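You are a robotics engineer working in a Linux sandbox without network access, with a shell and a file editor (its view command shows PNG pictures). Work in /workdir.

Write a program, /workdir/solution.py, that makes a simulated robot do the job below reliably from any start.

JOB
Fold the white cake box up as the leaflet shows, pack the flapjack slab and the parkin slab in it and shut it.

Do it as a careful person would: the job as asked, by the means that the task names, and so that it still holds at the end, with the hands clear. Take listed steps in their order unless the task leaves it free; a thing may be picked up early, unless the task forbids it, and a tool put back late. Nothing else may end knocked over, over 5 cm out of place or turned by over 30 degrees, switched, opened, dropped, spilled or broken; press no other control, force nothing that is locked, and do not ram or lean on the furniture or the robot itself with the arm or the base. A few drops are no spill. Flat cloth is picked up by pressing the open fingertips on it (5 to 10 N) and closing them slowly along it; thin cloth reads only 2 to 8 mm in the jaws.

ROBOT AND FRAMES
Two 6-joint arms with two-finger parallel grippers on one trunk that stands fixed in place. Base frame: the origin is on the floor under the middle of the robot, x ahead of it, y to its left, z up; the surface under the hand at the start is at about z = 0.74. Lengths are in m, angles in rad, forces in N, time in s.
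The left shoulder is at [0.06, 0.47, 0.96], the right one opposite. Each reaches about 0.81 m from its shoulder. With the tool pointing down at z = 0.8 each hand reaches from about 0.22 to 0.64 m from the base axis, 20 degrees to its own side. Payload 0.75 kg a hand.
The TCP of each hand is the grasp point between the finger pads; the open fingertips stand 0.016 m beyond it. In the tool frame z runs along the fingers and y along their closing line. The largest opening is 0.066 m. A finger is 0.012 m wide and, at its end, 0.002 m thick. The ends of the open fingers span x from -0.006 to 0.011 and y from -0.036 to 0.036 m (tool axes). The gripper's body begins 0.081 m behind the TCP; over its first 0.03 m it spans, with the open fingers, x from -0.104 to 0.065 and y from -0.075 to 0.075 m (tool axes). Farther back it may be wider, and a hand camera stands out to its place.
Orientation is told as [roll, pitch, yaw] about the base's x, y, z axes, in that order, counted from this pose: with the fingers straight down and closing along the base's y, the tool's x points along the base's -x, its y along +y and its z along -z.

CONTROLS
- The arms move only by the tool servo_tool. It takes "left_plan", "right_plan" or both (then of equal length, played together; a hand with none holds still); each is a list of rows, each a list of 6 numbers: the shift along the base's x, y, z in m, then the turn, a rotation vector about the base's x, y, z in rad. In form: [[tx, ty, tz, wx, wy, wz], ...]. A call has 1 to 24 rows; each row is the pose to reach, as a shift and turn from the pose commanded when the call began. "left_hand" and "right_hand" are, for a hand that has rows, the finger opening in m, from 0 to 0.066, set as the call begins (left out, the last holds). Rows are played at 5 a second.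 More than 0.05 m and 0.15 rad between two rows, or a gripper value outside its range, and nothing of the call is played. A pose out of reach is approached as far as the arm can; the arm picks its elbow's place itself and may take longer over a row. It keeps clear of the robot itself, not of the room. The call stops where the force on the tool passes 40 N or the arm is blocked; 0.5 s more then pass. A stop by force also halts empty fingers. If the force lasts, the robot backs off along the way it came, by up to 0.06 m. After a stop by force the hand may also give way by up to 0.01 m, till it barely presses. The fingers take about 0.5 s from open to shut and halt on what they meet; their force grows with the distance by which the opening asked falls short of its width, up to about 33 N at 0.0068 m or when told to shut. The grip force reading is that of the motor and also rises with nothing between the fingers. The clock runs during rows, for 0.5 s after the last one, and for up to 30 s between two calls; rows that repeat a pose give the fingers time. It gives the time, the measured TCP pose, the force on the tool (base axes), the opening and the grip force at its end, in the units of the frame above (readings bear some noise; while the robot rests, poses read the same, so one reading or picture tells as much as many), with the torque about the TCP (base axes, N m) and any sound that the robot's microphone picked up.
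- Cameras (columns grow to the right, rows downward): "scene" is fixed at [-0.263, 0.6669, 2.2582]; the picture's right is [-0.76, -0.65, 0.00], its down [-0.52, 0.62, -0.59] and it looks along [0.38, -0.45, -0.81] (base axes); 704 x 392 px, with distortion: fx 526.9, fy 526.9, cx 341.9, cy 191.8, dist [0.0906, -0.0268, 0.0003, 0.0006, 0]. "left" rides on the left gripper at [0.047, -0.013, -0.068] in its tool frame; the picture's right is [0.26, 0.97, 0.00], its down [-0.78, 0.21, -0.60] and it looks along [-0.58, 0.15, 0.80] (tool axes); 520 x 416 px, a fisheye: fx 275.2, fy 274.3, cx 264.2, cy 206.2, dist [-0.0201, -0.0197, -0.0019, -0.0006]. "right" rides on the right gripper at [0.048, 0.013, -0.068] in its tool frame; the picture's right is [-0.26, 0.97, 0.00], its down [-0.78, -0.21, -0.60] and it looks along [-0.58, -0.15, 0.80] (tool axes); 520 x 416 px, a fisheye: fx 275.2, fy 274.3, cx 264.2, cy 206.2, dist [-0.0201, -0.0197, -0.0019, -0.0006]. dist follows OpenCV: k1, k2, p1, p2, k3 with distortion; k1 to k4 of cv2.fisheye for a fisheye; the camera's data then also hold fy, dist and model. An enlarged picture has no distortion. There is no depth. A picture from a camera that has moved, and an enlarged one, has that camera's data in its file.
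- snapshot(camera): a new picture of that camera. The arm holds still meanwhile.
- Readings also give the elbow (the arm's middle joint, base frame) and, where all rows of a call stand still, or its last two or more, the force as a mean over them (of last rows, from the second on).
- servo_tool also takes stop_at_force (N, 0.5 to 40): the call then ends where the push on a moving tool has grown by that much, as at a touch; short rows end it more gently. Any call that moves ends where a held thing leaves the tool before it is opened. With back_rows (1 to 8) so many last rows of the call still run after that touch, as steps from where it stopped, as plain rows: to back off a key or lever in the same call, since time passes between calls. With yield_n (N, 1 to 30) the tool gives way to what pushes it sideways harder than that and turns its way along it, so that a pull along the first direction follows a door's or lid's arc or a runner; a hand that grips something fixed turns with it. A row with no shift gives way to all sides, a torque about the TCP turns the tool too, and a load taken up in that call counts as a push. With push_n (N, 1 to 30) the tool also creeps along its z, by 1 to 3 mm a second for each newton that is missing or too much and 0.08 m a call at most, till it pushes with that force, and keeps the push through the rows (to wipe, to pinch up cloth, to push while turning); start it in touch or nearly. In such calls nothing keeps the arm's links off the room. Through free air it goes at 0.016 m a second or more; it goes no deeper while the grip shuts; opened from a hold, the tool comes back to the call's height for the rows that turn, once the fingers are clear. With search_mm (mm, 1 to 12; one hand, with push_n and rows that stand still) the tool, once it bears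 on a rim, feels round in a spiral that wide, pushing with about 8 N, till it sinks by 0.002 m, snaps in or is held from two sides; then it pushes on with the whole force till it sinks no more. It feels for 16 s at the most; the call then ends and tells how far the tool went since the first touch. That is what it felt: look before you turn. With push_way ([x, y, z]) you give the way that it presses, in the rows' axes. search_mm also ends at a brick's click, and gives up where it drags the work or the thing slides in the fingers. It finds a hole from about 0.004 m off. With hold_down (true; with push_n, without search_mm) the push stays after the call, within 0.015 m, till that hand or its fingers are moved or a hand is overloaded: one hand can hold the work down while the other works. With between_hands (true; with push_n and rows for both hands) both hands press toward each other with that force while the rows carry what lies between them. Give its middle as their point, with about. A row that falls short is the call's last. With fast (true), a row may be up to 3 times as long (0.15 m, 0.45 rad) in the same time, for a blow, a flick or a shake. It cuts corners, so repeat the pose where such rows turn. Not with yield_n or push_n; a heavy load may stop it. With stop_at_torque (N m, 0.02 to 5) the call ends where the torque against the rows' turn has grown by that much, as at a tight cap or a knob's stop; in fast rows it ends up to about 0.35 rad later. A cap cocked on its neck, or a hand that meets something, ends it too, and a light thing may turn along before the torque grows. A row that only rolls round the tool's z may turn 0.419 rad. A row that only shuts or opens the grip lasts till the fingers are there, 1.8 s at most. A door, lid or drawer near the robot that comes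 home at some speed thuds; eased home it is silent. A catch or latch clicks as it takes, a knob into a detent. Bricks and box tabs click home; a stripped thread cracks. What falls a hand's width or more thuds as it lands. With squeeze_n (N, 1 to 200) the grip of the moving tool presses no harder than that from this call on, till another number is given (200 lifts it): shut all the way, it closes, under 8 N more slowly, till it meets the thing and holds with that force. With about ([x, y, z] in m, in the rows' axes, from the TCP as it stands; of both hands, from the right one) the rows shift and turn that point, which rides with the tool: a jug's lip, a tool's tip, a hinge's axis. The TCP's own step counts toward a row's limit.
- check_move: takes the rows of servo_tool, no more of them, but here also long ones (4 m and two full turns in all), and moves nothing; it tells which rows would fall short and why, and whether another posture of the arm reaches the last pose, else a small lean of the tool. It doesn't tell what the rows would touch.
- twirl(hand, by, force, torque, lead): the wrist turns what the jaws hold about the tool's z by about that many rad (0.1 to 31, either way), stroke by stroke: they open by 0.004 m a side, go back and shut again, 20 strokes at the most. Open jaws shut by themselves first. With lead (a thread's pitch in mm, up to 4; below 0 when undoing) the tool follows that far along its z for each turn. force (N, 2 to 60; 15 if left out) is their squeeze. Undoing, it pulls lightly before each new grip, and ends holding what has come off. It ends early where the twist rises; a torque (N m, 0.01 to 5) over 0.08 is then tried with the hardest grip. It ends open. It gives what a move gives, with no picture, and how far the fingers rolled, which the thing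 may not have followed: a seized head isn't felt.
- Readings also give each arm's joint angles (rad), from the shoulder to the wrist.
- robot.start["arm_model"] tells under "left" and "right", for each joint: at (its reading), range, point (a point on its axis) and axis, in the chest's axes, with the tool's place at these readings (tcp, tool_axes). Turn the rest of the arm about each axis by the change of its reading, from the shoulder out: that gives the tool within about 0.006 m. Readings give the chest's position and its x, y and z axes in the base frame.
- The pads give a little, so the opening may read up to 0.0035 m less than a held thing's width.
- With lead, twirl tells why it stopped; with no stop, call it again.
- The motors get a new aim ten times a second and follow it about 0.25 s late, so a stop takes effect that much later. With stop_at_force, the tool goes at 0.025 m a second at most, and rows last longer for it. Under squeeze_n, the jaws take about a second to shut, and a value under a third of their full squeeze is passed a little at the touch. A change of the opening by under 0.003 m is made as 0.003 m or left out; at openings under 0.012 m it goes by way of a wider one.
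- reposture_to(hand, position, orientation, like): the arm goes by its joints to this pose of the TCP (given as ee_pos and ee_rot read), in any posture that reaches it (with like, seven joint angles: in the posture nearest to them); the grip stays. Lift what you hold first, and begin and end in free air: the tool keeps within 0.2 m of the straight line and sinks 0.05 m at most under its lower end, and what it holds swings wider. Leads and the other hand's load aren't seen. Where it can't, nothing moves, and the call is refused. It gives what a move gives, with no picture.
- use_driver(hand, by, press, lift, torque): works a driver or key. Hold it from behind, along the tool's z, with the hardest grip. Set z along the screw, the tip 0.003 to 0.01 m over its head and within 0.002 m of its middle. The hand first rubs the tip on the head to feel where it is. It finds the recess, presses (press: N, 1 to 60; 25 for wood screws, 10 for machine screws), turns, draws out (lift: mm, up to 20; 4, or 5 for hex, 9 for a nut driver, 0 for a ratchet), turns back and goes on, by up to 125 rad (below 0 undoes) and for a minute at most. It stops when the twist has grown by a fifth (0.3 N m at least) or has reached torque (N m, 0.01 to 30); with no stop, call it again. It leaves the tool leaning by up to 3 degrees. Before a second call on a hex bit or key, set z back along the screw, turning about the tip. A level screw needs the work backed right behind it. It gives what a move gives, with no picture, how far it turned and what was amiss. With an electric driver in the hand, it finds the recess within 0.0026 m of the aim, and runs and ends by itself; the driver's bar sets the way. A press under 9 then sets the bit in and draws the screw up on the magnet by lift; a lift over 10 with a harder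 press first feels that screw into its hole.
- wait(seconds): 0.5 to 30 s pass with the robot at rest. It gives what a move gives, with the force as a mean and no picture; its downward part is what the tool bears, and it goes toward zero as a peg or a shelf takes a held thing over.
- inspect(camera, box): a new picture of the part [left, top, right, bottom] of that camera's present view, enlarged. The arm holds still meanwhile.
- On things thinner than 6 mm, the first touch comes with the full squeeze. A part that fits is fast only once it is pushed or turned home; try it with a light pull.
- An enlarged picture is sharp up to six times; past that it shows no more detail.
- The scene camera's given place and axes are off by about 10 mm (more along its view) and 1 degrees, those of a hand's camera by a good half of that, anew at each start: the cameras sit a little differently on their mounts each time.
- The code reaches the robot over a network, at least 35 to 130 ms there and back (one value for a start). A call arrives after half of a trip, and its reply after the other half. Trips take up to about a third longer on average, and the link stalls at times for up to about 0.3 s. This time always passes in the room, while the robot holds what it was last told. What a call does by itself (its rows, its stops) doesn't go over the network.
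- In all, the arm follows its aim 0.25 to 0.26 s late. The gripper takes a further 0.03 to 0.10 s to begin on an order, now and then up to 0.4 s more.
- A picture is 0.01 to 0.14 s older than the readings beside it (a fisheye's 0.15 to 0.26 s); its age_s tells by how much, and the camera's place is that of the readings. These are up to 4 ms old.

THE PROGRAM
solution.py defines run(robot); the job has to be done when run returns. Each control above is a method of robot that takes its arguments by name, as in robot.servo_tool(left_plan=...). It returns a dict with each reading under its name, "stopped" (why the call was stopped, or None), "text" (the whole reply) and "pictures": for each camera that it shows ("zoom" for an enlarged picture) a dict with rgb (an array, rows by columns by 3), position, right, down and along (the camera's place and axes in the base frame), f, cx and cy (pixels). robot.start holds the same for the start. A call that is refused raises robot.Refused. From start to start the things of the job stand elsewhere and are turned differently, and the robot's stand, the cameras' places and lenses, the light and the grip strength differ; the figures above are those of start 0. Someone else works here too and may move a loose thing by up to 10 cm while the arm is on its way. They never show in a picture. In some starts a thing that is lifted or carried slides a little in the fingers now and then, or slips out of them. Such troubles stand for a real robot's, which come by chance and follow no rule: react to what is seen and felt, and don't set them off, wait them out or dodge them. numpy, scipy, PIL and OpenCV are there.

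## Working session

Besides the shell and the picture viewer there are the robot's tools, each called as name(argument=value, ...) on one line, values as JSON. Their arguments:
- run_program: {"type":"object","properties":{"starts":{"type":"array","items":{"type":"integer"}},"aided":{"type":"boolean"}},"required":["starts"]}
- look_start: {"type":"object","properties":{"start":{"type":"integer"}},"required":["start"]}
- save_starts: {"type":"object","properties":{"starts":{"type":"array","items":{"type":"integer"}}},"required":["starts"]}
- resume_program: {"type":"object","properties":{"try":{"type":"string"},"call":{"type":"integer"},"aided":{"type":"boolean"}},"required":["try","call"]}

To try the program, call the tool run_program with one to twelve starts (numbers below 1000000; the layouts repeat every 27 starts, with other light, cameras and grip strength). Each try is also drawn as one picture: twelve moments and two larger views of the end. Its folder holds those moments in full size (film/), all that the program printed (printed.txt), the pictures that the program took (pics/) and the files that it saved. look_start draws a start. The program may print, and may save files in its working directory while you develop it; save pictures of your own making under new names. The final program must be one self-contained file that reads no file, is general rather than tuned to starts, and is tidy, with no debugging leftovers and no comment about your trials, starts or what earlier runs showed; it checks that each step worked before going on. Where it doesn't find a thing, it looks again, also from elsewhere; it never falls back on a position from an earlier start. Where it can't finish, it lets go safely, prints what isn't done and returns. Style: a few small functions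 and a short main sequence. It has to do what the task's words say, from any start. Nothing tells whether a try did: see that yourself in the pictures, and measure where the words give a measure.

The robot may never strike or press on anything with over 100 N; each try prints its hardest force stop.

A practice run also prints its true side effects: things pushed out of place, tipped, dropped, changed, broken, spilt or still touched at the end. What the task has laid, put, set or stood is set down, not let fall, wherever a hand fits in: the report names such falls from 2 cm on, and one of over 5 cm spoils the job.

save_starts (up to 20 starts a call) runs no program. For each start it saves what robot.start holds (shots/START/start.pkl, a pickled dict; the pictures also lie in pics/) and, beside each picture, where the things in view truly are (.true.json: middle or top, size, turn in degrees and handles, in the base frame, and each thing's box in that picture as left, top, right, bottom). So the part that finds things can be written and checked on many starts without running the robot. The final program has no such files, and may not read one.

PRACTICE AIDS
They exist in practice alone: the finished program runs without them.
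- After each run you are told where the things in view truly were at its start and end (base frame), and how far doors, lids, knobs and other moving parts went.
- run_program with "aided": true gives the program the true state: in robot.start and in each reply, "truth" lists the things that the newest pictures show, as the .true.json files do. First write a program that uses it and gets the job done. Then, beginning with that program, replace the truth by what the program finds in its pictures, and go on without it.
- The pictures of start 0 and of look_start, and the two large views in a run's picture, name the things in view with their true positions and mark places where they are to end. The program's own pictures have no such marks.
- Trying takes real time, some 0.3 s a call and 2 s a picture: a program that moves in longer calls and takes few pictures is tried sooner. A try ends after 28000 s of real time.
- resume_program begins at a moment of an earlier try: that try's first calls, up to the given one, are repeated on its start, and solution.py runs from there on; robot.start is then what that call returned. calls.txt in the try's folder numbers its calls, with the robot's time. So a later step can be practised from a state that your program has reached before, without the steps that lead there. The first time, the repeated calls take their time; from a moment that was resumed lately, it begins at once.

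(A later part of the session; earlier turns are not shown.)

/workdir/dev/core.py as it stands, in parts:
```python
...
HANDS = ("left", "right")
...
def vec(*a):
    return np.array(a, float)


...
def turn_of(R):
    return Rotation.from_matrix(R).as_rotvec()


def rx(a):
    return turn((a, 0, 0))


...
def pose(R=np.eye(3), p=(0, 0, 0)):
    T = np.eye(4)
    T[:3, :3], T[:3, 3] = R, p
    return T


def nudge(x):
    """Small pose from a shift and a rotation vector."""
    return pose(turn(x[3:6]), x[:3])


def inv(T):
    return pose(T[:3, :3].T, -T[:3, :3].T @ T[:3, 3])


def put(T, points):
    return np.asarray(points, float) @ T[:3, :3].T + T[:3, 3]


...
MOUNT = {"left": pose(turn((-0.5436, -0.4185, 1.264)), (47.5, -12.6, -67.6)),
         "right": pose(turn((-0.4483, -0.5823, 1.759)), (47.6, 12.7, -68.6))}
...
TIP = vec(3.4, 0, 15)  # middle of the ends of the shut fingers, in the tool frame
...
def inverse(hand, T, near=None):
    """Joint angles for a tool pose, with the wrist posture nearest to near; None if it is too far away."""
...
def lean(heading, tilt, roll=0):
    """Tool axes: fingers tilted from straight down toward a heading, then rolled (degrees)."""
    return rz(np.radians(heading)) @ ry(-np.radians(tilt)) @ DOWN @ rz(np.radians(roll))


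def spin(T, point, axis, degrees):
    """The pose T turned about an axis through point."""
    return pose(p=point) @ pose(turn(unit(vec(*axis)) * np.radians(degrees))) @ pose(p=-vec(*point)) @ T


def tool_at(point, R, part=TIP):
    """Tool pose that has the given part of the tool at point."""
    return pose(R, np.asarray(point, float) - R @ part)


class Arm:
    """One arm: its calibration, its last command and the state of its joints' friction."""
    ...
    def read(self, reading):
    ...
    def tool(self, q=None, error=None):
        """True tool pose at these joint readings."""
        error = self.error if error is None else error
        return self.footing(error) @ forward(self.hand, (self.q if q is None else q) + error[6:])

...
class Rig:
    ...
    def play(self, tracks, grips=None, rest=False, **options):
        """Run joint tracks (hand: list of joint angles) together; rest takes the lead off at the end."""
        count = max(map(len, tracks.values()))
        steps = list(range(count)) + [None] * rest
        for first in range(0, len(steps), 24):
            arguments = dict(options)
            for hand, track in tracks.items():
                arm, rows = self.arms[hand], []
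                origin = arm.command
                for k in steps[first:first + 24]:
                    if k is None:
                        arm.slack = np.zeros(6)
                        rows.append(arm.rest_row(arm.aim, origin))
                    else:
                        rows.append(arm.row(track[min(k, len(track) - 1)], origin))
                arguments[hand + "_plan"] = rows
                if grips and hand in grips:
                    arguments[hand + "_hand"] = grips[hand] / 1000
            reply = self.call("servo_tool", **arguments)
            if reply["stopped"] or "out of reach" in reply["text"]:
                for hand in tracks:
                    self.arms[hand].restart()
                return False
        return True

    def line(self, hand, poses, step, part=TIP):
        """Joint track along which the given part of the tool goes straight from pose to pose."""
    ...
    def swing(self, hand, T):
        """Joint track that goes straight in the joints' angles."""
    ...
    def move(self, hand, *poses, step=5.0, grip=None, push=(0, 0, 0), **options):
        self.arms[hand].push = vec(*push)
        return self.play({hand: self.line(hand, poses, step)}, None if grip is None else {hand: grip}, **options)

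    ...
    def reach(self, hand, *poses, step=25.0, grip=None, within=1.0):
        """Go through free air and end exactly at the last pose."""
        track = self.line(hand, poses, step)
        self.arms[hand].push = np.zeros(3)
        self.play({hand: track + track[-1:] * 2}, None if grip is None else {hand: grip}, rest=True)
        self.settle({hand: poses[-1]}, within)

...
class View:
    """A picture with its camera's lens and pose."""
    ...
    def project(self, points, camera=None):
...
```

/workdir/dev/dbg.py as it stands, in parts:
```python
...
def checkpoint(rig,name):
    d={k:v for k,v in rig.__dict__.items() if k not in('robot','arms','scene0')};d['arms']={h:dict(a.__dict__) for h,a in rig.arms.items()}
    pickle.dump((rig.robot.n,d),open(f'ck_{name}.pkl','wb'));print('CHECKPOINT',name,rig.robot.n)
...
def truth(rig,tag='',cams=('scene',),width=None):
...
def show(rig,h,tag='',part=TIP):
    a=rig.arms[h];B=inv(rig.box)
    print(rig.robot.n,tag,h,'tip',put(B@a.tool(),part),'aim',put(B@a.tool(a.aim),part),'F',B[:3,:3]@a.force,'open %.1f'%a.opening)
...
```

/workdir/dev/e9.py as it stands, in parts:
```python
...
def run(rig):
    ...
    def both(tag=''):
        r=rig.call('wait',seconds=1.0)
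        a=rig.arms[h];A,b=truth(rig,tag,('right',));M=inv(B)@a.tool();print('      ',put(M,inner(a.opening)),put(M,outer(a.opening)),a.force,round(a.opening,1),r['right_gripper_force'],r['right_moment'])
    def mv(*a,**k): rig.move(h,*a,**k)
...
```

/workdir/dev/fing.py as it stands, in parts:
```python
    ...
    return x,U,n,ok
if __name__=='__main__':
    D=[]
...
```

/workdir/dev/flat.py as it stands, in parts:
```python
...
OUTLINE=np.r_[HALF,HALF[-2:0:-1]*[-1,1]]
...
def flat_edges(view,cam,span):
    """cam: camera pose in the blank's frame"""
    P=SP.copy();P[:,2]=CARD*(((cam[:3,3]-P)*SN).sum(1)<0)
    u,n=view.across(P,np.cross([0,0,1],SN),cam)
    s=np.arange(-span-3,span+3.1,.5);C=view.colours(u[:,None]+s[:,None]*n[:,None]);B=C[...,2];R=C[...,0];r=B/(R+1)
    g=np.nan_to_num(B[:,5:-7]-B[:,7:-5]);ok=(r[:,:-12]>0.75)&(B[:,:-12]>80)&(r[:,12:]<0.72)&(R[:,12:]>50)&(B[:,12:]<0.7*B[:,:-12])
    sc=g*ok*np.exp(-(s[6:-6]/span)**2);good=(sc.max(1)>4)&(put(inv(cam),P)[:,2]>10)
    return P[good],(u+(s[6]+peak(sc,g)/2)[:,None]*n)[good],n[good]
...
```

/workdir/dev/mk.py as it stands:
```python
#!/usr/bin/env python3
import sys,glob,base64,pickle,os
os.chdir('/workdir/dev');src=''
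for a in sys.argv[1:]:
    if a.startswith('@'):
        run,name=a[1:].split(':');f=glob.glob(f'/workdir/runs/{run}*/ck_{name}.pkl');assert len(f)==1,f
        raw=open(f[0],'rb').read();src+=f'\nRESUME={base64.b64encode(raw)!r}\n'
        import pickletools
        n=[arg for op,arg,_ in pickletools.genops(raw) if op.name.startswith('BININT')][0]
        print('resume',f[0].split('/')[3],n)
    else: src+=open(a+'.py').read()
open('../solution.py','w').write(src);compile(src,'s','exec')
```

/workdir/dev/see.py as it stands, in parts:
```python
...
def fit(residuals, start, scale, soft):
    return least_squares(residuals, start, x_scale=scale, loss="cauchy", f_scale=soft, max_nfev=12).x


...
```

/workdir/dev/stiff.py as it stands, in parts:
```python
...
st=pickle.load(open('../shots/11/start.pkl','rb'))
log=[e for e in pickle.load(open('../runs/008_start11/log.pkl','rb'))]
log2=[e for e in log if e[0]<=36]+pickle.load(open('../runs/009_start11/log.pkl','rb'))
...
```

View /tmp/m.png

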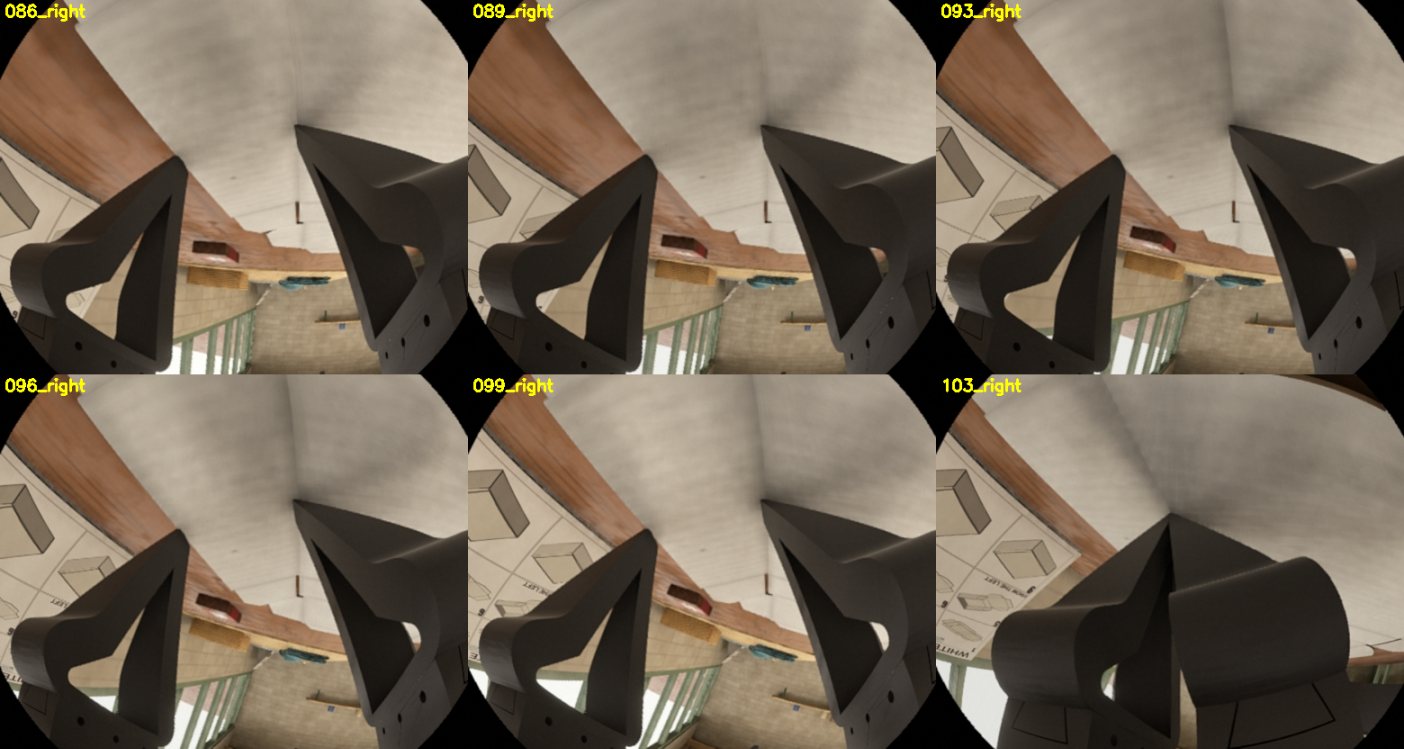

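View /workdir/runs/018_start11/film.png

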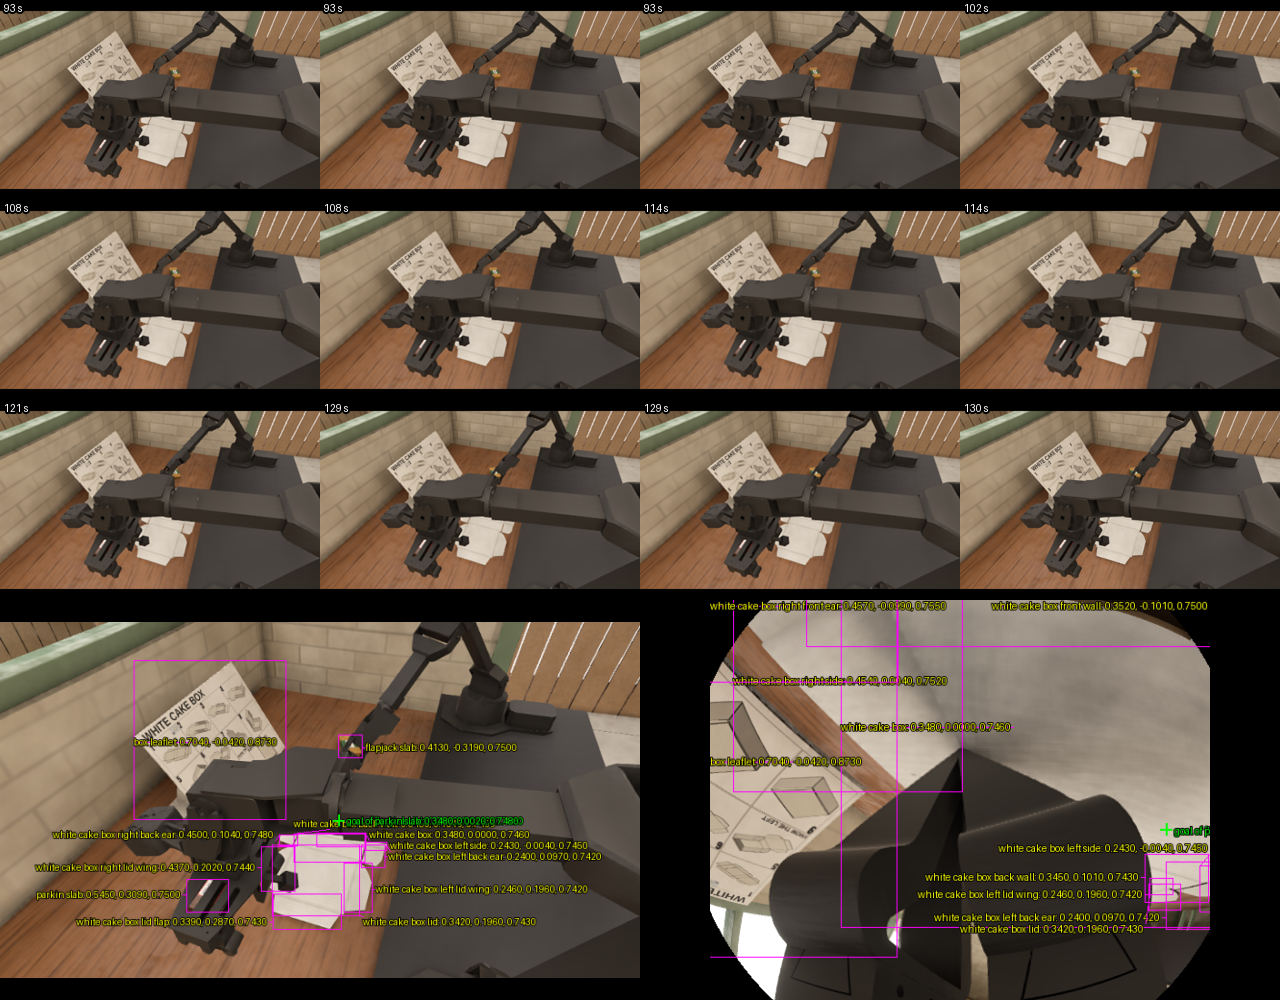

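```bash
cd /workdir/dev; cat > e11.py <<'EOF'
@guarded
def run(rig):
    B=rig.box;h='right'
    w=50;R=lean(90,52,90);part=vec(3.4,-w/2-1.8,15)
    def P(y,z): return B@tool_at((0,y,z),R,part)
    rig.move(h,pose(p=(0,0,60))@rig.arms[h].tool(),step=20)
    rig.play({h:rig.swing(h,P(-183,70))},{h:w});rig.reach(h,P(-183,8));show(rig,h,'',part)
    rig.move(h,P(-183,0));rig.move(h,P(-183,0),push=(0,0,-8));show(rig,h,'',part)
    RL=lean(-80,40,0);T=lambda x,y:B@tool_at((x,y,6),RL)
    checkpoint(rig,'plant')
    for d in (5,10,15,20,26,32):
        rig.move('left',T(0,45-d),push=(0,0,-10));show(rig,'left');truth(rig,'',('right',));show(rig,h,'',part)
    checkpoint(rig,'under')
EOF
./mk.py core see flat dbg @010:held e11
```

```text
resume 010_start11 52
```

resume_program(try="010_start11", call=52, aided=true)

```text
start 11: the program ran to its end; ended at 124 s after 20 calls; force stops 0; side effects: bake box is still touched; bake box inner is still touched; picture: runs/019_start11/film.png
truly, at the start (base frame, m): white cake box middle [0.336, 0.004, 0.741], turned 1.0 degrees; flapjack slab middle [0.413, -0.319, 0.75], turned -60.0 degrees; white cake box inside top [0.336, 0.006, 0.743], turned 1.0 degrees; parkin slab middle [0.545, 0.309, 0.75], turned 88.0 degrees; white cake box back wall middle [0.333, 0.105, 0.741], turned to -0.0 degrees (shut 90.0, open 0.0); white cake box lid middle [0.331, 0.2, 0.741], turned to 0.0 degrees (shut 90.0, open 0.0); white cake box left back ear middle [0.228, 0.102, 0.741], turned to 0.0 degrees (shut 90.0, open 0.0); white cake box right back ear middle [0.439, 0.107, 0.741], turned to 0.0 degrees (shut 90.0, open 0.0); white cake box left lid wing middle [0.236, 0.201, 0.741], turned to 0.0 degrees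 (shut 90.0, open 0.0); white cake box right lid wing middle [0.427, 0.206, 0.741], turned to 0.0 degrees (shut 90.0, open 0.0); white cake box lid flap middle [0.329, 0.291, 0.741], turned to 0.0 degrees (shut 90.0, open 0.0); white cake box left side middle [0.23, 0.002, 0.741], turned to -0.0 degrees (shut 90.0, open 0.0); white cake box right side middle [0.441, 0.007, 0.741], turned to -0.0 degrees (shut 90.0, open 0.0); white cake box left front ear middle [0.232, -0.101, 0.741], turned to -0.0 degrees (shut 90.0, open 0.0); white cake box front wall middle [0.338, -0.097, 0.741], turned to -0.0 degrees (shut 90.0, open 0.0); white cake box wall top middle [0.338, -0.124, 0.741], turned to -0.0 degrees (shut 90.0, open 0.0)
truly, at the end (base frame, m): white cake box middle [0.338, 0.0, 0.741], turned 1.0 degrees; flapjack slab middle [0.413, -0.319, 0.75], turned -60.0 degrees; white cake box inside top [0.338, 0.002, 0.743], turned 1.0 degrees; parkin slab middle [0.545, 0.309, 0.75], turned 88.0 degrees; white cake box inner wall middle [0.342, -0.155, 0.742], turned to 0.0 degrees (shut 90.0, open 0.0); white cake box wall top middle [0.342, -0.128, 0.742], turned to 0.0 degrees (shut 90.0, open 0.0); white cake box back wall middle [0.336, 0.101, 0.742], turned to 0.0 degrees (shut 90.0, open 0.0); white cake box front wall middle [0.341, -0.101, 0.742], turned to 0.0 degrees (shut 90.0, open 0.0); white cake box right side middle [0.444, 0.003, 0.742], turned to 0.0 degrees (shut 90.0, open 0.0); white cake box left side middle [0.233, -0.002, 0.742], turned to 0.0 degrees (shut 90.0, open 0.0); white cake box right back ear middle [0.442, 0.103, 0.742], turned to 0.1 degrees (shut 90.0, open 0.0); white cake box right front ear middle [0.446, -0.1, 0.742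], turned to 0.0 degrees (shut 90.0, open 0.0); white cake box left back ear middle [0.231, 0.098, 0.742], turned to 0.1 degrees (shut 90.0, open 0.0); white cake box left front ear middle [0.235, -0.105, 0.742], turned to 0.0 degrees (shut 90.0, open 0.0); white cake box lid middle [0.334, 0.196, 0.742], turned to -0.0 degrees (shut 90.0, open 0.0); white cake box right lid wing middle [0.429, 0.202, 0.742], turned to 0.0 degrees (shut 90.0, open 0.0)
truly, parts that move: white cake box back wall turns from 90 (shut) to 0 (open) degrees: -0 at the start, -0 to -0 on the way, 0 at the end; white cake box lid turns from 90 (shut) to 0 (open) degrees: 0 at the start, 0 to 0 on the way, -0 at the end; white cake box left back ear turns from 90 (shut) to 0 (open) degrees: 0 at the start, 0 to 0.1 on the way, 0.1 at the end; white cake box right back ear turns from 90 (shut) to 0 (open) degrees: 0 at the start, 0 to 0.1 on the way, 0.1 at the end; white cake box left lid wing turns from 90 (shut) to 0 (open) degrees: 0 at the start, 0 to 0 on the way, 0 at the end; white cake box right lid wing turns from 90 (shut) to 0 (open) degrees: 0 at the start, 0 to 0 on the way, 0 at the end; white cake box lid flap turns from 90 (shut) to 0 (open) degrees: 0 at the start, 0 to 0 on the way, 0 at the end; white cake box left side turns from 90 (shut) to 0 (open) degrees: -0 at the start, -0 to -0 on the way, 0 at the end
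58  right tip [   0.4 -182.8    8. ] aim [   0.4 -182.8    8. ] F [-0.8 -0.1 -0.2] open 50.0
60  right tip [   0.5 -183.1   -1.4] aim [   0. -183.    0.] F [-3.7 -1.4  9.6] open 49.1
CHECKPOINT plant 60
61  left tip [ 0.8 43.8  6.3] aim [-0. 40.  6.] F [-5.1 10.5 15.7] open 39.8
62  |  | ([0.336, 0.003, 0.741], 1.0, 0)
62  right tip [   0.8 -183.2   -1.3] aim [   0. -183.    0.] F [-1.8 -3.2  9.4] open 49.1
63  left tip [ 3.1 40.3  6.6] aim [ 0. 35.  6.] F [-5.9 12.7 18.2] open 39.8
64  |  | ([0.338, 0.001, 0.741], 1.0, 0)
64  right tip [   2.8 -185.5   -1.2] aim [   0. -183.    0.] F [-0.8 -3.2 10.6] open 49.1
65  left tip [ 4.8 36.6  6.2] aim [-0. 30.  6.] F [-6.2 13.1 19.3] open 40.0
66  |  | ([0.338, 0.001, 0.741], 1.0, 0)
66  right tip [   3.3 -185.8   -1.2] aim [   0. -183.    0.] F [-0.4 -3.6 10.6] open 49.1
67  left tip [ 6.7 32.4  6.4] aim [-0. 25.  6.] F [-4.4 12.7 18.4] open 40.0
68  |  | ([0.338, 0.0, 0.741], 1.0, 0)
68  right tip [   3.7 -185.8   -1.5] aim [   0. -183.    0.] F [-0.5 -3.9 10.9] open 49.1
69  left tip [ 7.9 27.5  6.1] aim [ 0. 19.  6.] F [-3.3 13.  18.9] open 40.0
70  |  | ([0.338, 0.0, 0.741], 1.0, 0)
70  right tip [   3.9 -186.    -1.5] aim [   0. -183.    0.] F [-0.9 -5.  11.7] open 49.1
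71  left tip [ 9.1 21.   6.5] aim [-0. 13.  6.] F [-3.9 12.9 15.9] open 40.0
72  |  | ([0.338, 0.0, 0.741], 1.0, 0)
72  right tip [   4.1 -186.1   -1.5] aim [   0. -183.    0.] F [-0.8 -4.2 11.4] open 49.1
CHECKPOINT under 72
```

```bash
cd /workdir/dev; cat > e12.py <<'EOF'
def strive(rig,h,T,part,k=0.3,n=3,tol=1.5):
    a=rig.arms[h]
    rig.move(h,T,push=a.push)
    for _ in range(n):
        e=put(T,part)-put(a.tool(),part)
        if np.linalg.norm(e)<tol: break
        rig.move(h,T,push=a.push+k*e)
@guarded
def run(rig):
    B=rig.box;h='right'
    RL=lean(-80,40,0);rig.move('left',B@tool_at((0,45,20),RL));rig.reach('left',B@tool_at((45,30,14),RL));rig.move('left',B@tool_at((45,30,6),RL));rig.move('left',B@tool_at((45,30,6),RL),push=(0,0,-22))
    w=66;R=rx(np.radians(3))@lean(0,33,0);inner=lambda w:vec(8.3,w/2,15)
    def P(z,w): return tool_at((100,-70,z),R,inner(w))
    mv=lambda *a,**k: rig.move(h,*a,**k)
    mv(pose(p=(0,0,60))@rig.arms[h].tool(),step=20)
    rig.play({h:rig.swing(h,B@P(60,w))},{h:w});rig.reach(h,B@P(10,w))
    mv(B@P(2.7,w));mv(B@P(2.7,w),push=(0,0,-15))
    mv(*[B@P(2.7,w)]*6,push=(0,0,-15),grip=0,squeeze_n=10)
    w=rig.arms[h].opening;T=inv(B)@rig.arms[h].tool();pivot=put(T,inner(w));pivot[2]=2.7;T=tool_at(pivot,R,inner(w))
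    mv(*[B@spin(T,pivot,(-1,0,0),a) for a in (10,20,30)],push=(0,0,-12));truth(rig,'30',('right','left'))
    mv(*[B@spin(T,pivot,(-1,0,0),a) for a in (38,44)],push=(0,0,-8));truth(rig,'44',('right',))
    T=rig.arms[h].tool(rig.arms[h].aim)
    mv(T,T,T,push=(0,0,-5),grip=66);mv(pose(p=(0,-10,60))@T,step=15)
    w=66;R=lean(90,56,90);part=vec(3.4,-w/2,15)
    def P(x,y,z): return B@tool_at((x,y,z),R,part)
    rig.play({h:rig.swing(h,P(117,-150,50))});rig.reach(h,P(117,-145,6));truth(rig,'free',('right',));checkpoint(rig,'ear')
    for y in (-120,-95,-80,-72,-64):
        strive(rig,h,P(117,y,3),part);show(rig,h,str(rig.arms[h].push),part);truth(rig,'',('right',))
    for a in (10,15,20,30,40,50):
        a=np.radians(a);r=35.5
        strive(rig,h,P(81.5+r*np.cos(a),-64,r*np.sin(a)),part);show(rig,h,str(rig.arms[h].push),part);truth(rig,'',('right',))
    checkpoint(rig,'up')
EOF
./mk.py core see flat dbg @010:held e12
```

```text
resume 010_start11 52
```

resume_program(try="010_start11", call=52, aided=true)

```text
start 11: the program ran to its end; ended at 177 s after 61 calls; force stops 0; side effects: bake box is still touched; picture: runs/020_start11/film.png
truly, at the start (base frame, m): white cake box middle [0.336, 0.004, 0.741], turned 1.0 degrees; flapjack slab middle [0.413, -0.319, 0.75], turned -60.0 degrees; white cake box inside top [0.336, 0.006, 0.743], turned 1.0 degrees; parkin slab middle [0.545, 0.309, 0.75], turned 88.0 degrees; white cake box back wall middle [0.333, 0.105, 0.741], turned to -0.0 degrees (shut 90.0, open 0.0); white cake box lid middle [0.331, 0.2, 0.741], turned to 0.0 degrees (shut 90.0, open 0.0); white cake box left back ear middle [0.228, 0.102, 0.741], turned to 0.0 degrees (shut 90.0, open 0.0); white cake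 box right back ear middle [0.439, 0.107, 0.741], turned to 0.0 degrees (shut 90.0, open 0.0); white cake box left lid wing middle [0.236, 0.201, 0.741], turned to 0.0 degrees (shut 90.0, open 0.0); white cake box right lid wing middle [0.427, 0.206, 0.741], turned to 0.0 degrees (shut 90.0, open 0.0); white cake box lid flap middle [0.329, 0.291, 0.741], turned to 0.0 degrees (shut 90.0, open 0.0); white cake box left side middle [0.23, 0.002, 0.741], turned to -0.0 degrees (shut 90.0, open 0.0); white cake box right side middle [0.441, 0.007, 0.741], turned to -0.0 degrees (shut 90.0, open 0.0); white cake box left front ear middle [0.232, -0.101, 0.741], turned to -0.0 degrees (shut 90.0, open 0.0); white cake box front wall middle [0.338, -0.097, 0.741], turned to -0.0 degrees (shut 90.0, open 0.0); white cake box wall top middle [0.338, -0.124, 0.741], turned to -0.0 degrees (shut 90.0, open 0.0)
truly, at the end (base frame, m): white cake box middle [0.337, 0.004, 0.741], turned 2.0 degrees; flapjack slab middle [0.413, -0.319, 0.75], turned -60.0 degrees; white cake box inside top [0.337, 0.006, 0.743], turned 2.0 degrees; parkin slab middle [0.545, 0.309, 0.75], turned 88.0 degrees; white cake box right side middle [0.443, 0.007, 0.741], turned to 0.0 degrees (shut 90.0, open 0.0); white cake box back wall middle [0.334, 0.105, 0.741], turned to 0.0 degrees (shut 90.0, open 0.0); white cake box right front ear middle [0.446, -0.095, 0.742], turned to -0.0 degrees (shut 90.0, open 0.0); white cake box right back ear middle [0.44, 0.108, 0.742], turned to 0.0 degrees (shut 90.0, open 0.0); white cake box front wall middle [0.341, -0.097, 0.742], turned to 0.0 degrees (shut 90.0, open 0.0); white cake box wall top middle [0.342, -0.124, 0.742], turned to -0.1 degrees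 (shut 90.0, open 0.0); white cake box left side middle [0.232, 0.001, 0.742], turned to 0.0 degrees (shut 90.0, open 0.0); white cake box inner wall middle [0.342, -0.151, 0.742], turned to 0.1 degrees (shut 90.0, open 0.0); white cake box left back ear middle [0.229, 0.101, 0.742], turned to 0.0 degrees (shut 90.0, open 0.0); white cake box lid middle [0.331, 0.2, 0.742], turned to -0.0 degrees (shut 90.0, open 0.0); white cake box right lid wing middle [0.426, 0.206, 0.742], turned to 0.0 degrees (shut 90.0, open 0.0); white cake box left front ear middle [0.235, -0.102, 0.742], turned to -0.0 degrees (shut 90.0, open 0.0)
truly, parts that move: white cake box back wall turns from 90 (shut) to 0 (open) degrees: -0 at the start, -0 to -0 on the way, 0 at the end; white cake box lid turns from 90 (shut) to 0 (open) degrees: 0 at the start, 0 to 0 on the way, -0 at the end; white cake box left back ear turns from 90 (shut) to 0 (open) degrees: 0 at the start, 0 to 0 on the way, 0 at the end; white cake box right back ear turns from 90 (shut) to 0 (open) degrees: 0 at the start, 0 to 0 on the way, 0 at the end; white cake box left lid wing turns from 90 (shut) to 0 (open) degrees: 0 at the start, 0 to 0 on the way, 0 at the end; white cake box right lid wing turns from 90 (shut) to 0 (open) degrees: 0 at the start, 0 to 0 on the way, 0 at the end; white cake box lid flap turns from 90 (shut) to 0 (open) degrees: 0 at the start, 0 to 0 on the way, 0 at the end; white cake box left side turns from 90 (shut) to 0 (open) degrees: -0 at the start, -0 to -0 on the way, 0 at the end
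74 30 |  | ([0.337, 0.005, 0.741], 2.0, 0)
76 44 |  | ([0.337, 0.005, 0.741], 2.0, 0)
86 free |  | ([0.337, 0.004, 0.741], 2.0, 0)
CHECKPOINT ear 86
88 [ 0.2  0.  -0.5] right tip [ 116.5 -120.2    3.5] aim [ 117. -120.    3.] F [-4.7 -3.   2.6] open 65.6
89  |  | ([0.337, 0.004, 0.741], 2.0, 0)
91 [ 0.4  0.4 -0.8] right tip [116.3 -96.    3.6] aim [117. -95.   3.] F [-4.4 -3.5  2.5] open 65.6
92  |  | ([0.337, 0.004, 0.741], 2.0, 0)
93 [ 0.4  0.4 -0.8] right tip [116.2 -81.1   3.2] aim [117. -80.   3.] F [-4.8 -3.8  3.8] open 65.6
94  |  | ([0.337, 0.004, 0.741], 2.0, 0)
95 [ 0.4  0.4 -0.8] right tip [116.1 -72.5   3.6] aim [117. -72.   3.] F [-5.5 -3.4  2.1] open 65.6
96  |  | ([0.337, 0.004, 0.741], 2.0, 0)
97 [ 0.4  0.4 -0.8] right tip [116.4 -64.6   3.6] aim [117. -64.   3.] F [-5.7 -3.1  2.5] open 65.6
98  |  | ([0.337, 0.004, 0.741], 2.0, 0)
101 [1.  0.9 0.8] right tip [115.7 -63.9   5.6] aim [116.5 -64.    6.2] F [ 4.3  2.2 -3.4] open 65.6
102  |  | ([0.337, 0.004, 0.741], 2.0, 0)
103 [1.  0.9 0.8] right tip [115.4 -64.    8.2] aim [115.8 -64.    9.2] F [ 5.9  2.7 -4.1] open 65.6
104  |  | ([0.337, 0.004, 0.741], 2.0, 0)
105 [1.  0.9 0.8] right tip [113.9 -63.4  11.6] aim [114.9 -64.   12.1] F [ 5.4  3.  -3.8] open 65.6
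106  |  | ([0.337, 0.004, 0.741], 2.0, 0)
107 [1.  0.9 0.8] right tip [112.5 -63.3  18. ] aim [112.2 -64.   17.8] F [ 4.   2.2 -4.8] open 65.6
108  |  | ([0.337, 0.004, 0.741], 2.0, 0)
110 [0.6 0.7 0.5] right tip [109.2 -63.1  23.6] aim [108.7 -64.   22.8] F [ 5.9  3.2 -3.6] open 65.6
111  |  | ([0.337, 0.004, 0.741], 2.0, 0)
112 [0.6 0.7 0.5] right tip [104.8 -63.2  27. ] aim [104.3 -64.   27.2] F [ 5.7  2.6 -2.7] open 65.6
113  |  | ([0.337, 0.004, 0.741], 2.0, 0)
CHECKPOINT up 113
```

```bash
cd /workdir/dev; cat > lg.py <<'EOF'
import sys,pickle,glob,os
exec(open('/workdir/dev/core.py').read())
np.set_printoptions(precision=1,suppress=True,linewidth=220)
run=glob.glob('/workdir/runs/'+sys.argv[1]+'*')[0];h=sys.argv[2];a,b=int(sys.argv[3]),int(sys.argv[4])
n,d=pickle.load(open(sorted(glob.glob(run+'/ck_*.pkl'))[0],'rb'));arm=Arm.__new__(Arm);arm.__dict__.update(d['arms'][h])
for n,name,k,r in pickle.load(open(run+'/log.pkl','rb')):
    if a<=n<=b and name=='servo_tool' and h+'_plan' in k:
        arm.read(r);M=inv(d['box'])@arm.tool();w=arm.opening
        print(n,len(k[h+'_plan']),put(M,(8.3,w/2,15)),put(M,(8.3,-w/2,15)),arm.force,'w %.1f'%w,r[h+'_gripper_force'],r[h+'_moment'])
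EOF
python3 lg.py 020 right 60 76
```

```text
62 3 [107.3 -21.9  73.8] [136.2 -21.8  65.6] [ 1.2 -0.2 -2. ] w 30.0 0.0 [0.08, -0.06, 0.0]
63 23 [ 94.7 -65.8  63.7] [  97.6 -131.5   58.6] [ 4.5  4.7 -3.1] w 66.0 0.0 [-0.05, 0.07, -0.02]
64 5 [ 94.2 -65.3  17.7] [  96.8 -131.    12.3] [0.2 1.3 0.6] w 66.0 0.0 [-0.06, 0.02, -0.05]
65 4 [ 99.8 -71.5   9.3] [ 100.  -137.4    6.2] [-0.5  0.3 -0.4] w 66.0 0.1 [-0.08, 0.01, -0.07]
66 4 [101.5 -68.7  11.2] [ 101.1 -134.6    7.2] [ 0.9  1.  -1.2] w 66.0 0.0 [0.04, -0.02, -0.02]
67 4 [100.2 -71.    9.7] [ 100.4 -136.9    6.5] [1.3 0.3 0.6] w 66.0 0.1 [-0.03, 0.01, 0.01]
68 4 [100.1 -68.8  10.3] [ 100.  -134.7    6.7] [ 0.3 -0.5  0.6] w 66.0 0.1 [0.03, 0.0, 0.03]
69 2 [100.4 -69.5   5.6] [ 100.3 -135.4    2.2] [-5.2 -3.6  8.2] w 66.0 0.2 [-0.31, 0.08, -0.14]
70 1 [100.3 -69.5   4.9] [ 100.7 -135.4    1.8] [-4.8 -6.3 19.8] w 66.0 0.0 [-0.64, -0.01, -0.05]
71 6 [ 105.1 -101.4    2.3] [ 104.  -133.2    1.6] [-12.6 -14.6  32.2] w 31.9 7.6 [-0.86, 0.11, -0.24]
72 10 [  97.4 -112.2    2.5] [  97.4 -112.2    2.5] [ 2.1 -1.2  8.4] w 0.0 0.0 [0.07, -0.03, -0.04]
75 4 [  94.6 -114.3    2.8] [  94.6 -114.3    2.8] [-1.  -5.7  5.7] w 0.0 0.0 [0.01, -0.05, -0.01]
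```

```bash
cd /workdir/dev; python3 - <<'EOF'
import pickle
for run,a,b in(('017',39,48),('020',60,72)):
  for n,name,k,r in pickle.load(open(f'../runs/{run}_start11/log.pkl','rb')):
    if name=='servo_tool' and a<=n<=b: print(run,n,r['right_joint angles'],r['right_ee_pos'],r['right_ee_rot'])
EOF
```

```text
017 39 [0.951, 0.702, 0.0, 1.695, -0.937, 0.513, 1.693] [0.4251, -0.0937, 0.7633] [0.068, -0.576, 0.019]
017 40 [0.927, 0.716, 0.0, 1.649, -0.887, 0.55, 1.644] [0.4395, -0.0992, 0.7652] [0.052, -0.572, -0.012]
017 41 [0.937, 0.716, 0.0, 1.642, -0.897, 0.546, 1.662] [0.438, -0.0929, 0.7676] [0.07, -0.579, -0.017]
017 42 [0.93, 0.716, 0.0, 1.648, -0.895, 0.557, 1.641] [0.4394, -0.0991, 0.7662] [0.04, -0.579, 0.002]
017 43 [0.932, 0.716, 0.0, 1.644, -0.895, 0.545, 1.658] [0.4396, -0.0945, 0.7674] [0.068, -0.58, -0.019]
017 44 [0.932, 0.731, 0.0, 1.644, -0.911, 0.541, 1.677] [0.4392, -0.096, 0.7604] [0.062, -0.578, -0.017]
017 45 [0.932, 0.733, 0.0, 1.641, -0.909, 0.545, 1.672] [0.4394, -0.096, 0.7601] [0.058, -0.579, -0.014]
017 47 [0.927, 0.731, 0.0, 1.648, -0.913, 0.553, 1.686] [0.4405, -0.1019, 0.7598] [0.052, -0.578, -0.031]
020 60 [0.674, 1.114, 0.0, 0.792, 0.613, 1.178, -1.075] [0.4642, -0.0122, 0.7731] [0.307, -0.494, 1.445]
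020 61 [0.674, 1.112, 0.0, 0.792, 0.613, 1.178, -1.075] [0.4642, -0.0122, 0.7731] [0.307, -0.494, 1.445]
020 62 [0.674, 1.031, 0.0, 0.764, 0.588, 1.279, -1.007] [0.4636, -0.0125, 0.8279] [0.314, -0.487, 1.447]
020 63 [0.934, 0.585, 0.0, 1.679, -0.787, 0.572, 1.499] [0.4346, -0.0924, 0.8196] [0.086, -0.585, 0.017]
020 64 [0.934, 0.686, 0.0, 1.682, -0.92, 0.501, 1.66] [0.4343, -0.0922, 0.7736] [0.092, -0.585, 0.01]
020 65 [0.932, 0.716, 0.0, 1.648, -0.895, 0.553, 1.646] [0.4389, -0.0977, 0.7665] [0.049, -0.578, -0.003]
020 66 [0.932, 0.716, 0.0, 1.642, -0.895, 0.548, 1.658] [0.4402, -0.0951, 0.7679] [0.066, -0.581, -0.021]
020 67 [0.932, 0.716, 0.0, 1.646, -0.895, 0.553, 1.646] [0.4393, -0.0972, 0.7668] [0.051, -0.579, -0.004]
020 68 [0.932, 0.716, 0.0, 1.642, -0.89, 0.55, 1.648] [0.439, -0.0951, 0.7672] [0.059, -0.578, -0.013]
020 69 [0.934, 0.728, 0.0, 1.642, -0.911, 0.548, 1.67] [0.4393, -0.0958, 0.7626] [0.056, -0.581, -0.01]
020 70 [0.934, 0.73, 0.0, 1.639, -0.904, 0.55, 1.656] [0.4395, -0.0957, 0.7621] [0.049, -0.581, 0.0]
020 71 [0.916, 0.726, 0.0, 1.649, -0.899, 0.574, 1.662] [0.444, -0.11, 0.7608] [0.022, -0.574, -0.026]
020 72 [1.025, 0.939, 0.0, 1.26, -0.787, 1.129, 1.272] [0.4368, -0.097, 0.7599] [-0.522, -0.484, 0.302]
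```

```bash
cd /workdir/dev; cat > ov.py <<'EOF'
import sys,pickle,glob,os,json
for m in ('core','see','flat'): exec(open(f'/workdir/dev/{m}.py').read())
def load(f):
    d=json.load(open(f[:-4]+'.json'));d['rgb']=cv2.imread(f)[...,::-1].copy();return View(d)
def arms(run):
    n,d=pickle.load(open(sorted(glob.glob(run+'/ck_*.pkl'))[0],'rb'));A={}
    for h in HANDS: A[h]=Arm.__new__(Arm);A[h].__dict__.update(d['arms'][h])
    return A,d
def draw(im,v,P,col,s):
    Q=np.concatenate([np.linspace(a,b,12) for a,b in zip(P,P[1:])]);ok=put(inv(v.pose),Q)[:,2]>3;u=(v.project(Q)+.5)*s-.5
    for k in range(len(Q)-1):
        if ok[k] and ok[k+1] and abs(u[k:k+2]).max()<5000: cv2.line(im,tuple(np.int32(u[k]*8)),tuple(np.int32(u[k+1]*8)),col,1,cv2.LINE_AA,3)
if __name__=='__main__':
    A,d=arms('/workdir/runs/008_start11');ims=[]
    for f in sys.argv[1:]:
        f=glob.glob('/workdir/runs/'+f)[0];v=load(f);h=f[:-4].split('_')[-1];a=A[h];q=inverse(h,v.given@inv(MOUNT[h]));v.pose=a.tool(q)@a.mount
        im=cv2.resize(cv2.imread(f),None,fx=1.5,fy=1.5,interpolation=cv2.INTER_CUBIC)
        draw(im,v,put(d['box'],np.c_[np.r_[OUTLINE,OUTLINE[:1]],np.full(len(OUTLINE)+1,2.7)]),(0,0,255),1.5);ims.append(im)
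    cv2.imwrite('/tmp/m.png',np.hstack(ims))
EOF
ls ../runs/017_start11/pics | head -8;ls ../runs/019_start11/pics | head -8
```

```text
051_scene.json
051_scene.png
062_right.json
062_right.png
064_right.json
064_right.png
067_right.json
067_right.png
072_right.json
072_right.png
073_scene.json
073_scene.png
083_right.json
083_right.png
086_right.json
086_right.png
```

```bash
cd /workdir/dev; python3 ov.py '017*/pics/062_right.png' '019*/pics/083_right.png'
```

```text
(no output)
```

View /tmp/m.png

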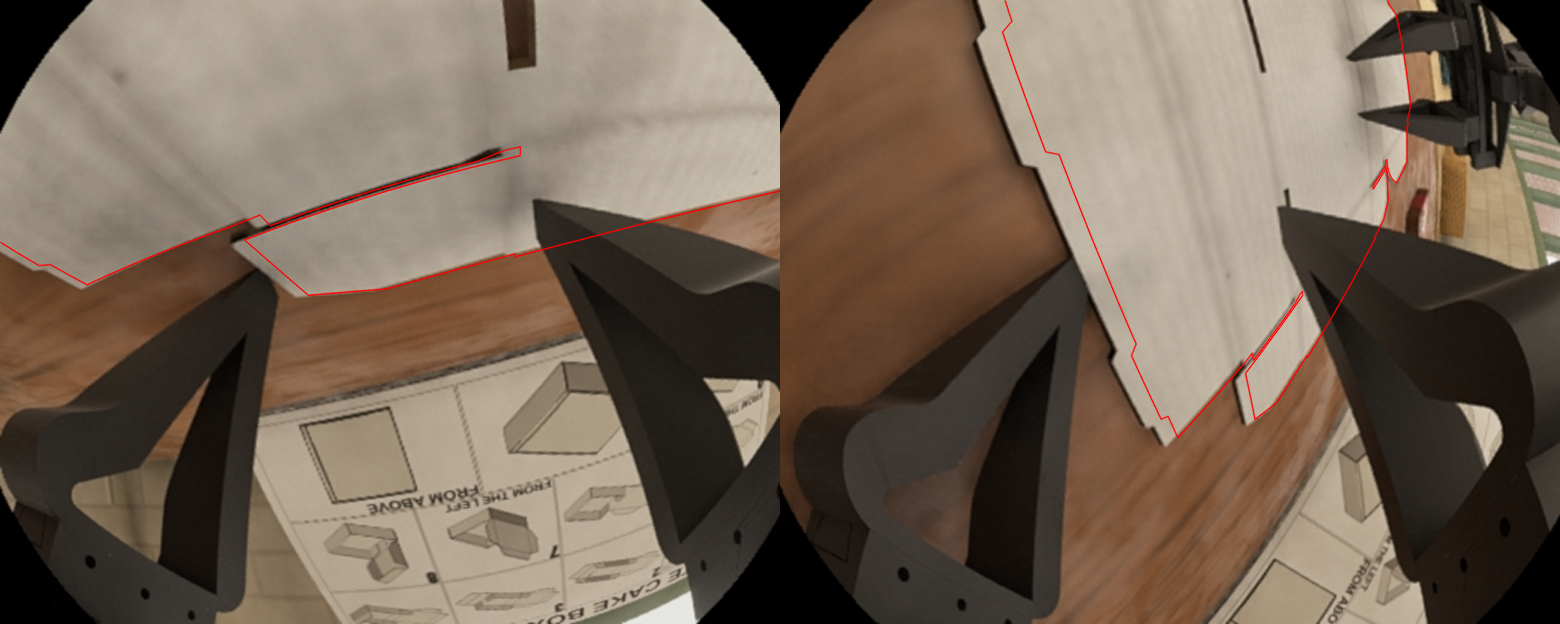

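```bash
cd /workdir/dev; ls ../runs/020_start11/pics ../runs/012_start11/pics ../runs/010_start11/pics | tr '\n' ' '; cat > dev1.py <<'EOF'
exec(open('/workdir/dev/ov.py').read().split("if __name__")[0])
np.set_printoptions(precision=1,suppress=True,linewidth=220)
A,d=arms('/workdir/runs/008_start11')
for pat in sys.argv[1:]:
  for f in sorted(glob.glob('/workdir/runs/'+pat)):
    v=load(f);h=f[:-4].split('_')[-1];a=A[h];q=inverse(h,v.given@inv(MOUNT[h]));v.pose=a.tool(q)@a.mount
    box=d['box'];C=inv(box)@v.pose;x=np.zeros(6);spread=vec(10,10,10,.06,.06,.06)
    for span in (30,20,12,6,3):
        P,U,n=flat_edges(v,C@nudge(x),span)
        x=fit(lambda x:np.r_[((v.project(P,C@nudge(x))-U)*n).sum(1),x/spread*span/6],x,spread,span/5)
    e=((v.project(P,C@nudge(x))-U)*n).sum(1)
    T0=C@inv(a.mount);T1=C@nudge(x)@inv(a.mount)
    print(f[14:],len(P),'%.2f'%np.median(abs(e)),'tip',put(T0,TIP),'d',put(T1,TIP)-put(T0,TIP),'rot',np.degrees(turn_of(T1[:3,:3]@T0[:3,:3].T)))
EOF
python3 dev1.py '010*/pics/0[67]*_right.png' '012*/pics/0[78]*_right.png' '017*/pics/06[24]_right.png' '019*/pics/*_right.png' '020*/pics/1[01]*_right.png'
```

```text
../runs/010_start11/pics: 051_scene.json 051_scene.png 070_right.json 070_right.png 076_right.json 076_right.png 078_right.json 078_right.png 080_right.json 080_right.png 082_right.json 082_right.png 084_right.json 084_right.png 086_right.json 086_right.png 089_right.json 089_right.png 091_right.json 091_right.png 092_zoom.json 092_zoom.png 094_zoom.json 094_zoom.png 095_right.json 095_right.png 098_right.json 098_right.png  ../runs/012_start11/pics: 072_right.json 072_right.png 073_scene.json 073_scene.png 081_right.json 081_right.png 084_right.json 084_right.png 087_right.json 087_right.png 089_right.json 089_right.png 091_right.json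 091_right.png 093_right.json 093_right.png 095_right.json 095_right.png 097_right.json 097_right.png 100_right.json 100_right.png 102_right.json 102_right.png 104_right.json 104_right.png 106_right.json 106_right.png 107_zoom.json 107_zoom.png 110_zoom.json 110_zoom.png 111_right.json 111_right.png 114_right.json 114_right.png  ../runs/020_start11/pics: 072_right.json 072_right.png 073_scene.json 073_scene.png 097_right.json 097_right.png 098_left.json 098_left.png 100_right.json 100_right.png 112_right.json 112_right.png 115_right.json 115_right.png 118_right.json 118_right.png 120_right.json 120_right.png 122_right.json 122_right.png 125_right.json 125_right.png 129_right.json 129_right.png 131_right.json 131_right.png 133_right.json 133_right.png 135_right.json 135_right.png 138_right.json 138_right.png 140_right.json 140_right.png 010_start11/pics/070_right.png 130 0.19 tip [121.8 -17.2  16.8] d [ 0.6 -2.4  2. ] rot [-0.3 -0.2  0. ]
010_start11/pics/076_right.png 125 0.18 tip [114.2 -17.1   7. ] d [ 0.8 -3.1  1.6] rot [-0.2 -0.2  0.1]
010_start11/pics/078_right.png 130 0.17 tip [113.1 -18.2   7.7] d [ 1.8 -2.5  1.2] rot [-0.1 -0.3  0.3]
012_start11/pics/072_right.png 130 0.17 tip [122.  -17.4  16.8] d [ 0.3 -2.2  2. ] rot [-0.3 -0.2  0. ]
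012_start11/pics/081_right.png 124 0.14 tip [134.9 -22.8  31.2] d [0.6 2.2 0.4] rot [-0.2  0.2  0.1]
012_start11/pics/084_right.png 125 0.12 tip [134.1 -23.6  20. ] d [0.6 1.1 1.5] rot [-0.3  0.2  0.1]
012_start11/pics/087_right.png 125 0.11 tip [134.4 -23.2  20. ] d [0.6 1.2 1.4] rot [-0.2  0.2  0.2]
012_start11/pics/089_right.png 125 0.09 tip [134.2 -21.1  20.1] d [0.7 1.  1.4] rot [-0.3  0.2  0.1]
017_start11/pics/062_right.png 51 0.10 tip [ 104.9 -103.3    4.3] d [0.2 4.  0.5] rot [-0.2 -0.3 -0.9]
017_start11/pics/064_right.png 52 0.16 tip [ 105.7 -109.2    3.9] d [0.1 4.7 0.5] rot [-0.2 -0.2 -1. ]
019_start11/pics/072_right.png 130 0.17 tip [122.  -17.4  16.8] d [ 0.3 -2.2  2. ] rot [-0.3 -0.2  0. ]
019_start11/pics/083_right.png 129 0.25 tip [   0.5 -166.4   19.9] d [ 3.3  5.3 -0.4] rot [0.1 0.1 0. ]
019_start11/pics/086_right.png 128 0.25 tip [   2.8 -168.2   20. ] d [ 2.1  7.5 -1. ] rot [ 0.2  0.1 -0. ]
019_start11/pics/088_right.png 129 0.28 tip [   3.2 -168.6   20. ] d [ 1.8  7.9 -1. ] rot [ 0.1  0.  -0.1]
019_start11/pics/090_right.png 126 0.25 tip [   3.7 -169.3   19.9] d [ 1.2  8.5 -0.6] rot [ 0.1  0.  -0.1]
019_start11/pics/092_right.png 126 0.23 tip [   3.9 -169.5   19.9] d [ 1.2  8.7 -0.6] rot [ 0.1  0.  -0. ]
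019_start11/pics/094_right.png 127 0.26 tip [   4.1 -169.6   19.9] d [ 1.   8.8 -0.5] rot [ 0.1  0.1 -0. ]
020_start11/pics/100_right.png 37 0.08 tip [  99.  -113.3    5.1] d [-0.2  2.2  0.1] rot [ 0.2  0.1 -1.8]
020_start11/pics/112_right.png 118 0.20 tip [ 115.9 -126.7   33.3] d [-3.2  3.9  0.4] rot [-0.  -2.6 -0.6]
020_start11/pics/115_right.png 108 0.13 tip [ 116.2 -101.4   31.1] d [-1.5  3.3  2.2] rot [-0.4  0.6 -0.7]
020_start11/pics/118_right.png 98 0.14 tip [115.8 -77.1  31.1] d [-0.9  4.2  1.9] rot [-0.5  1.4 -0.7]
```

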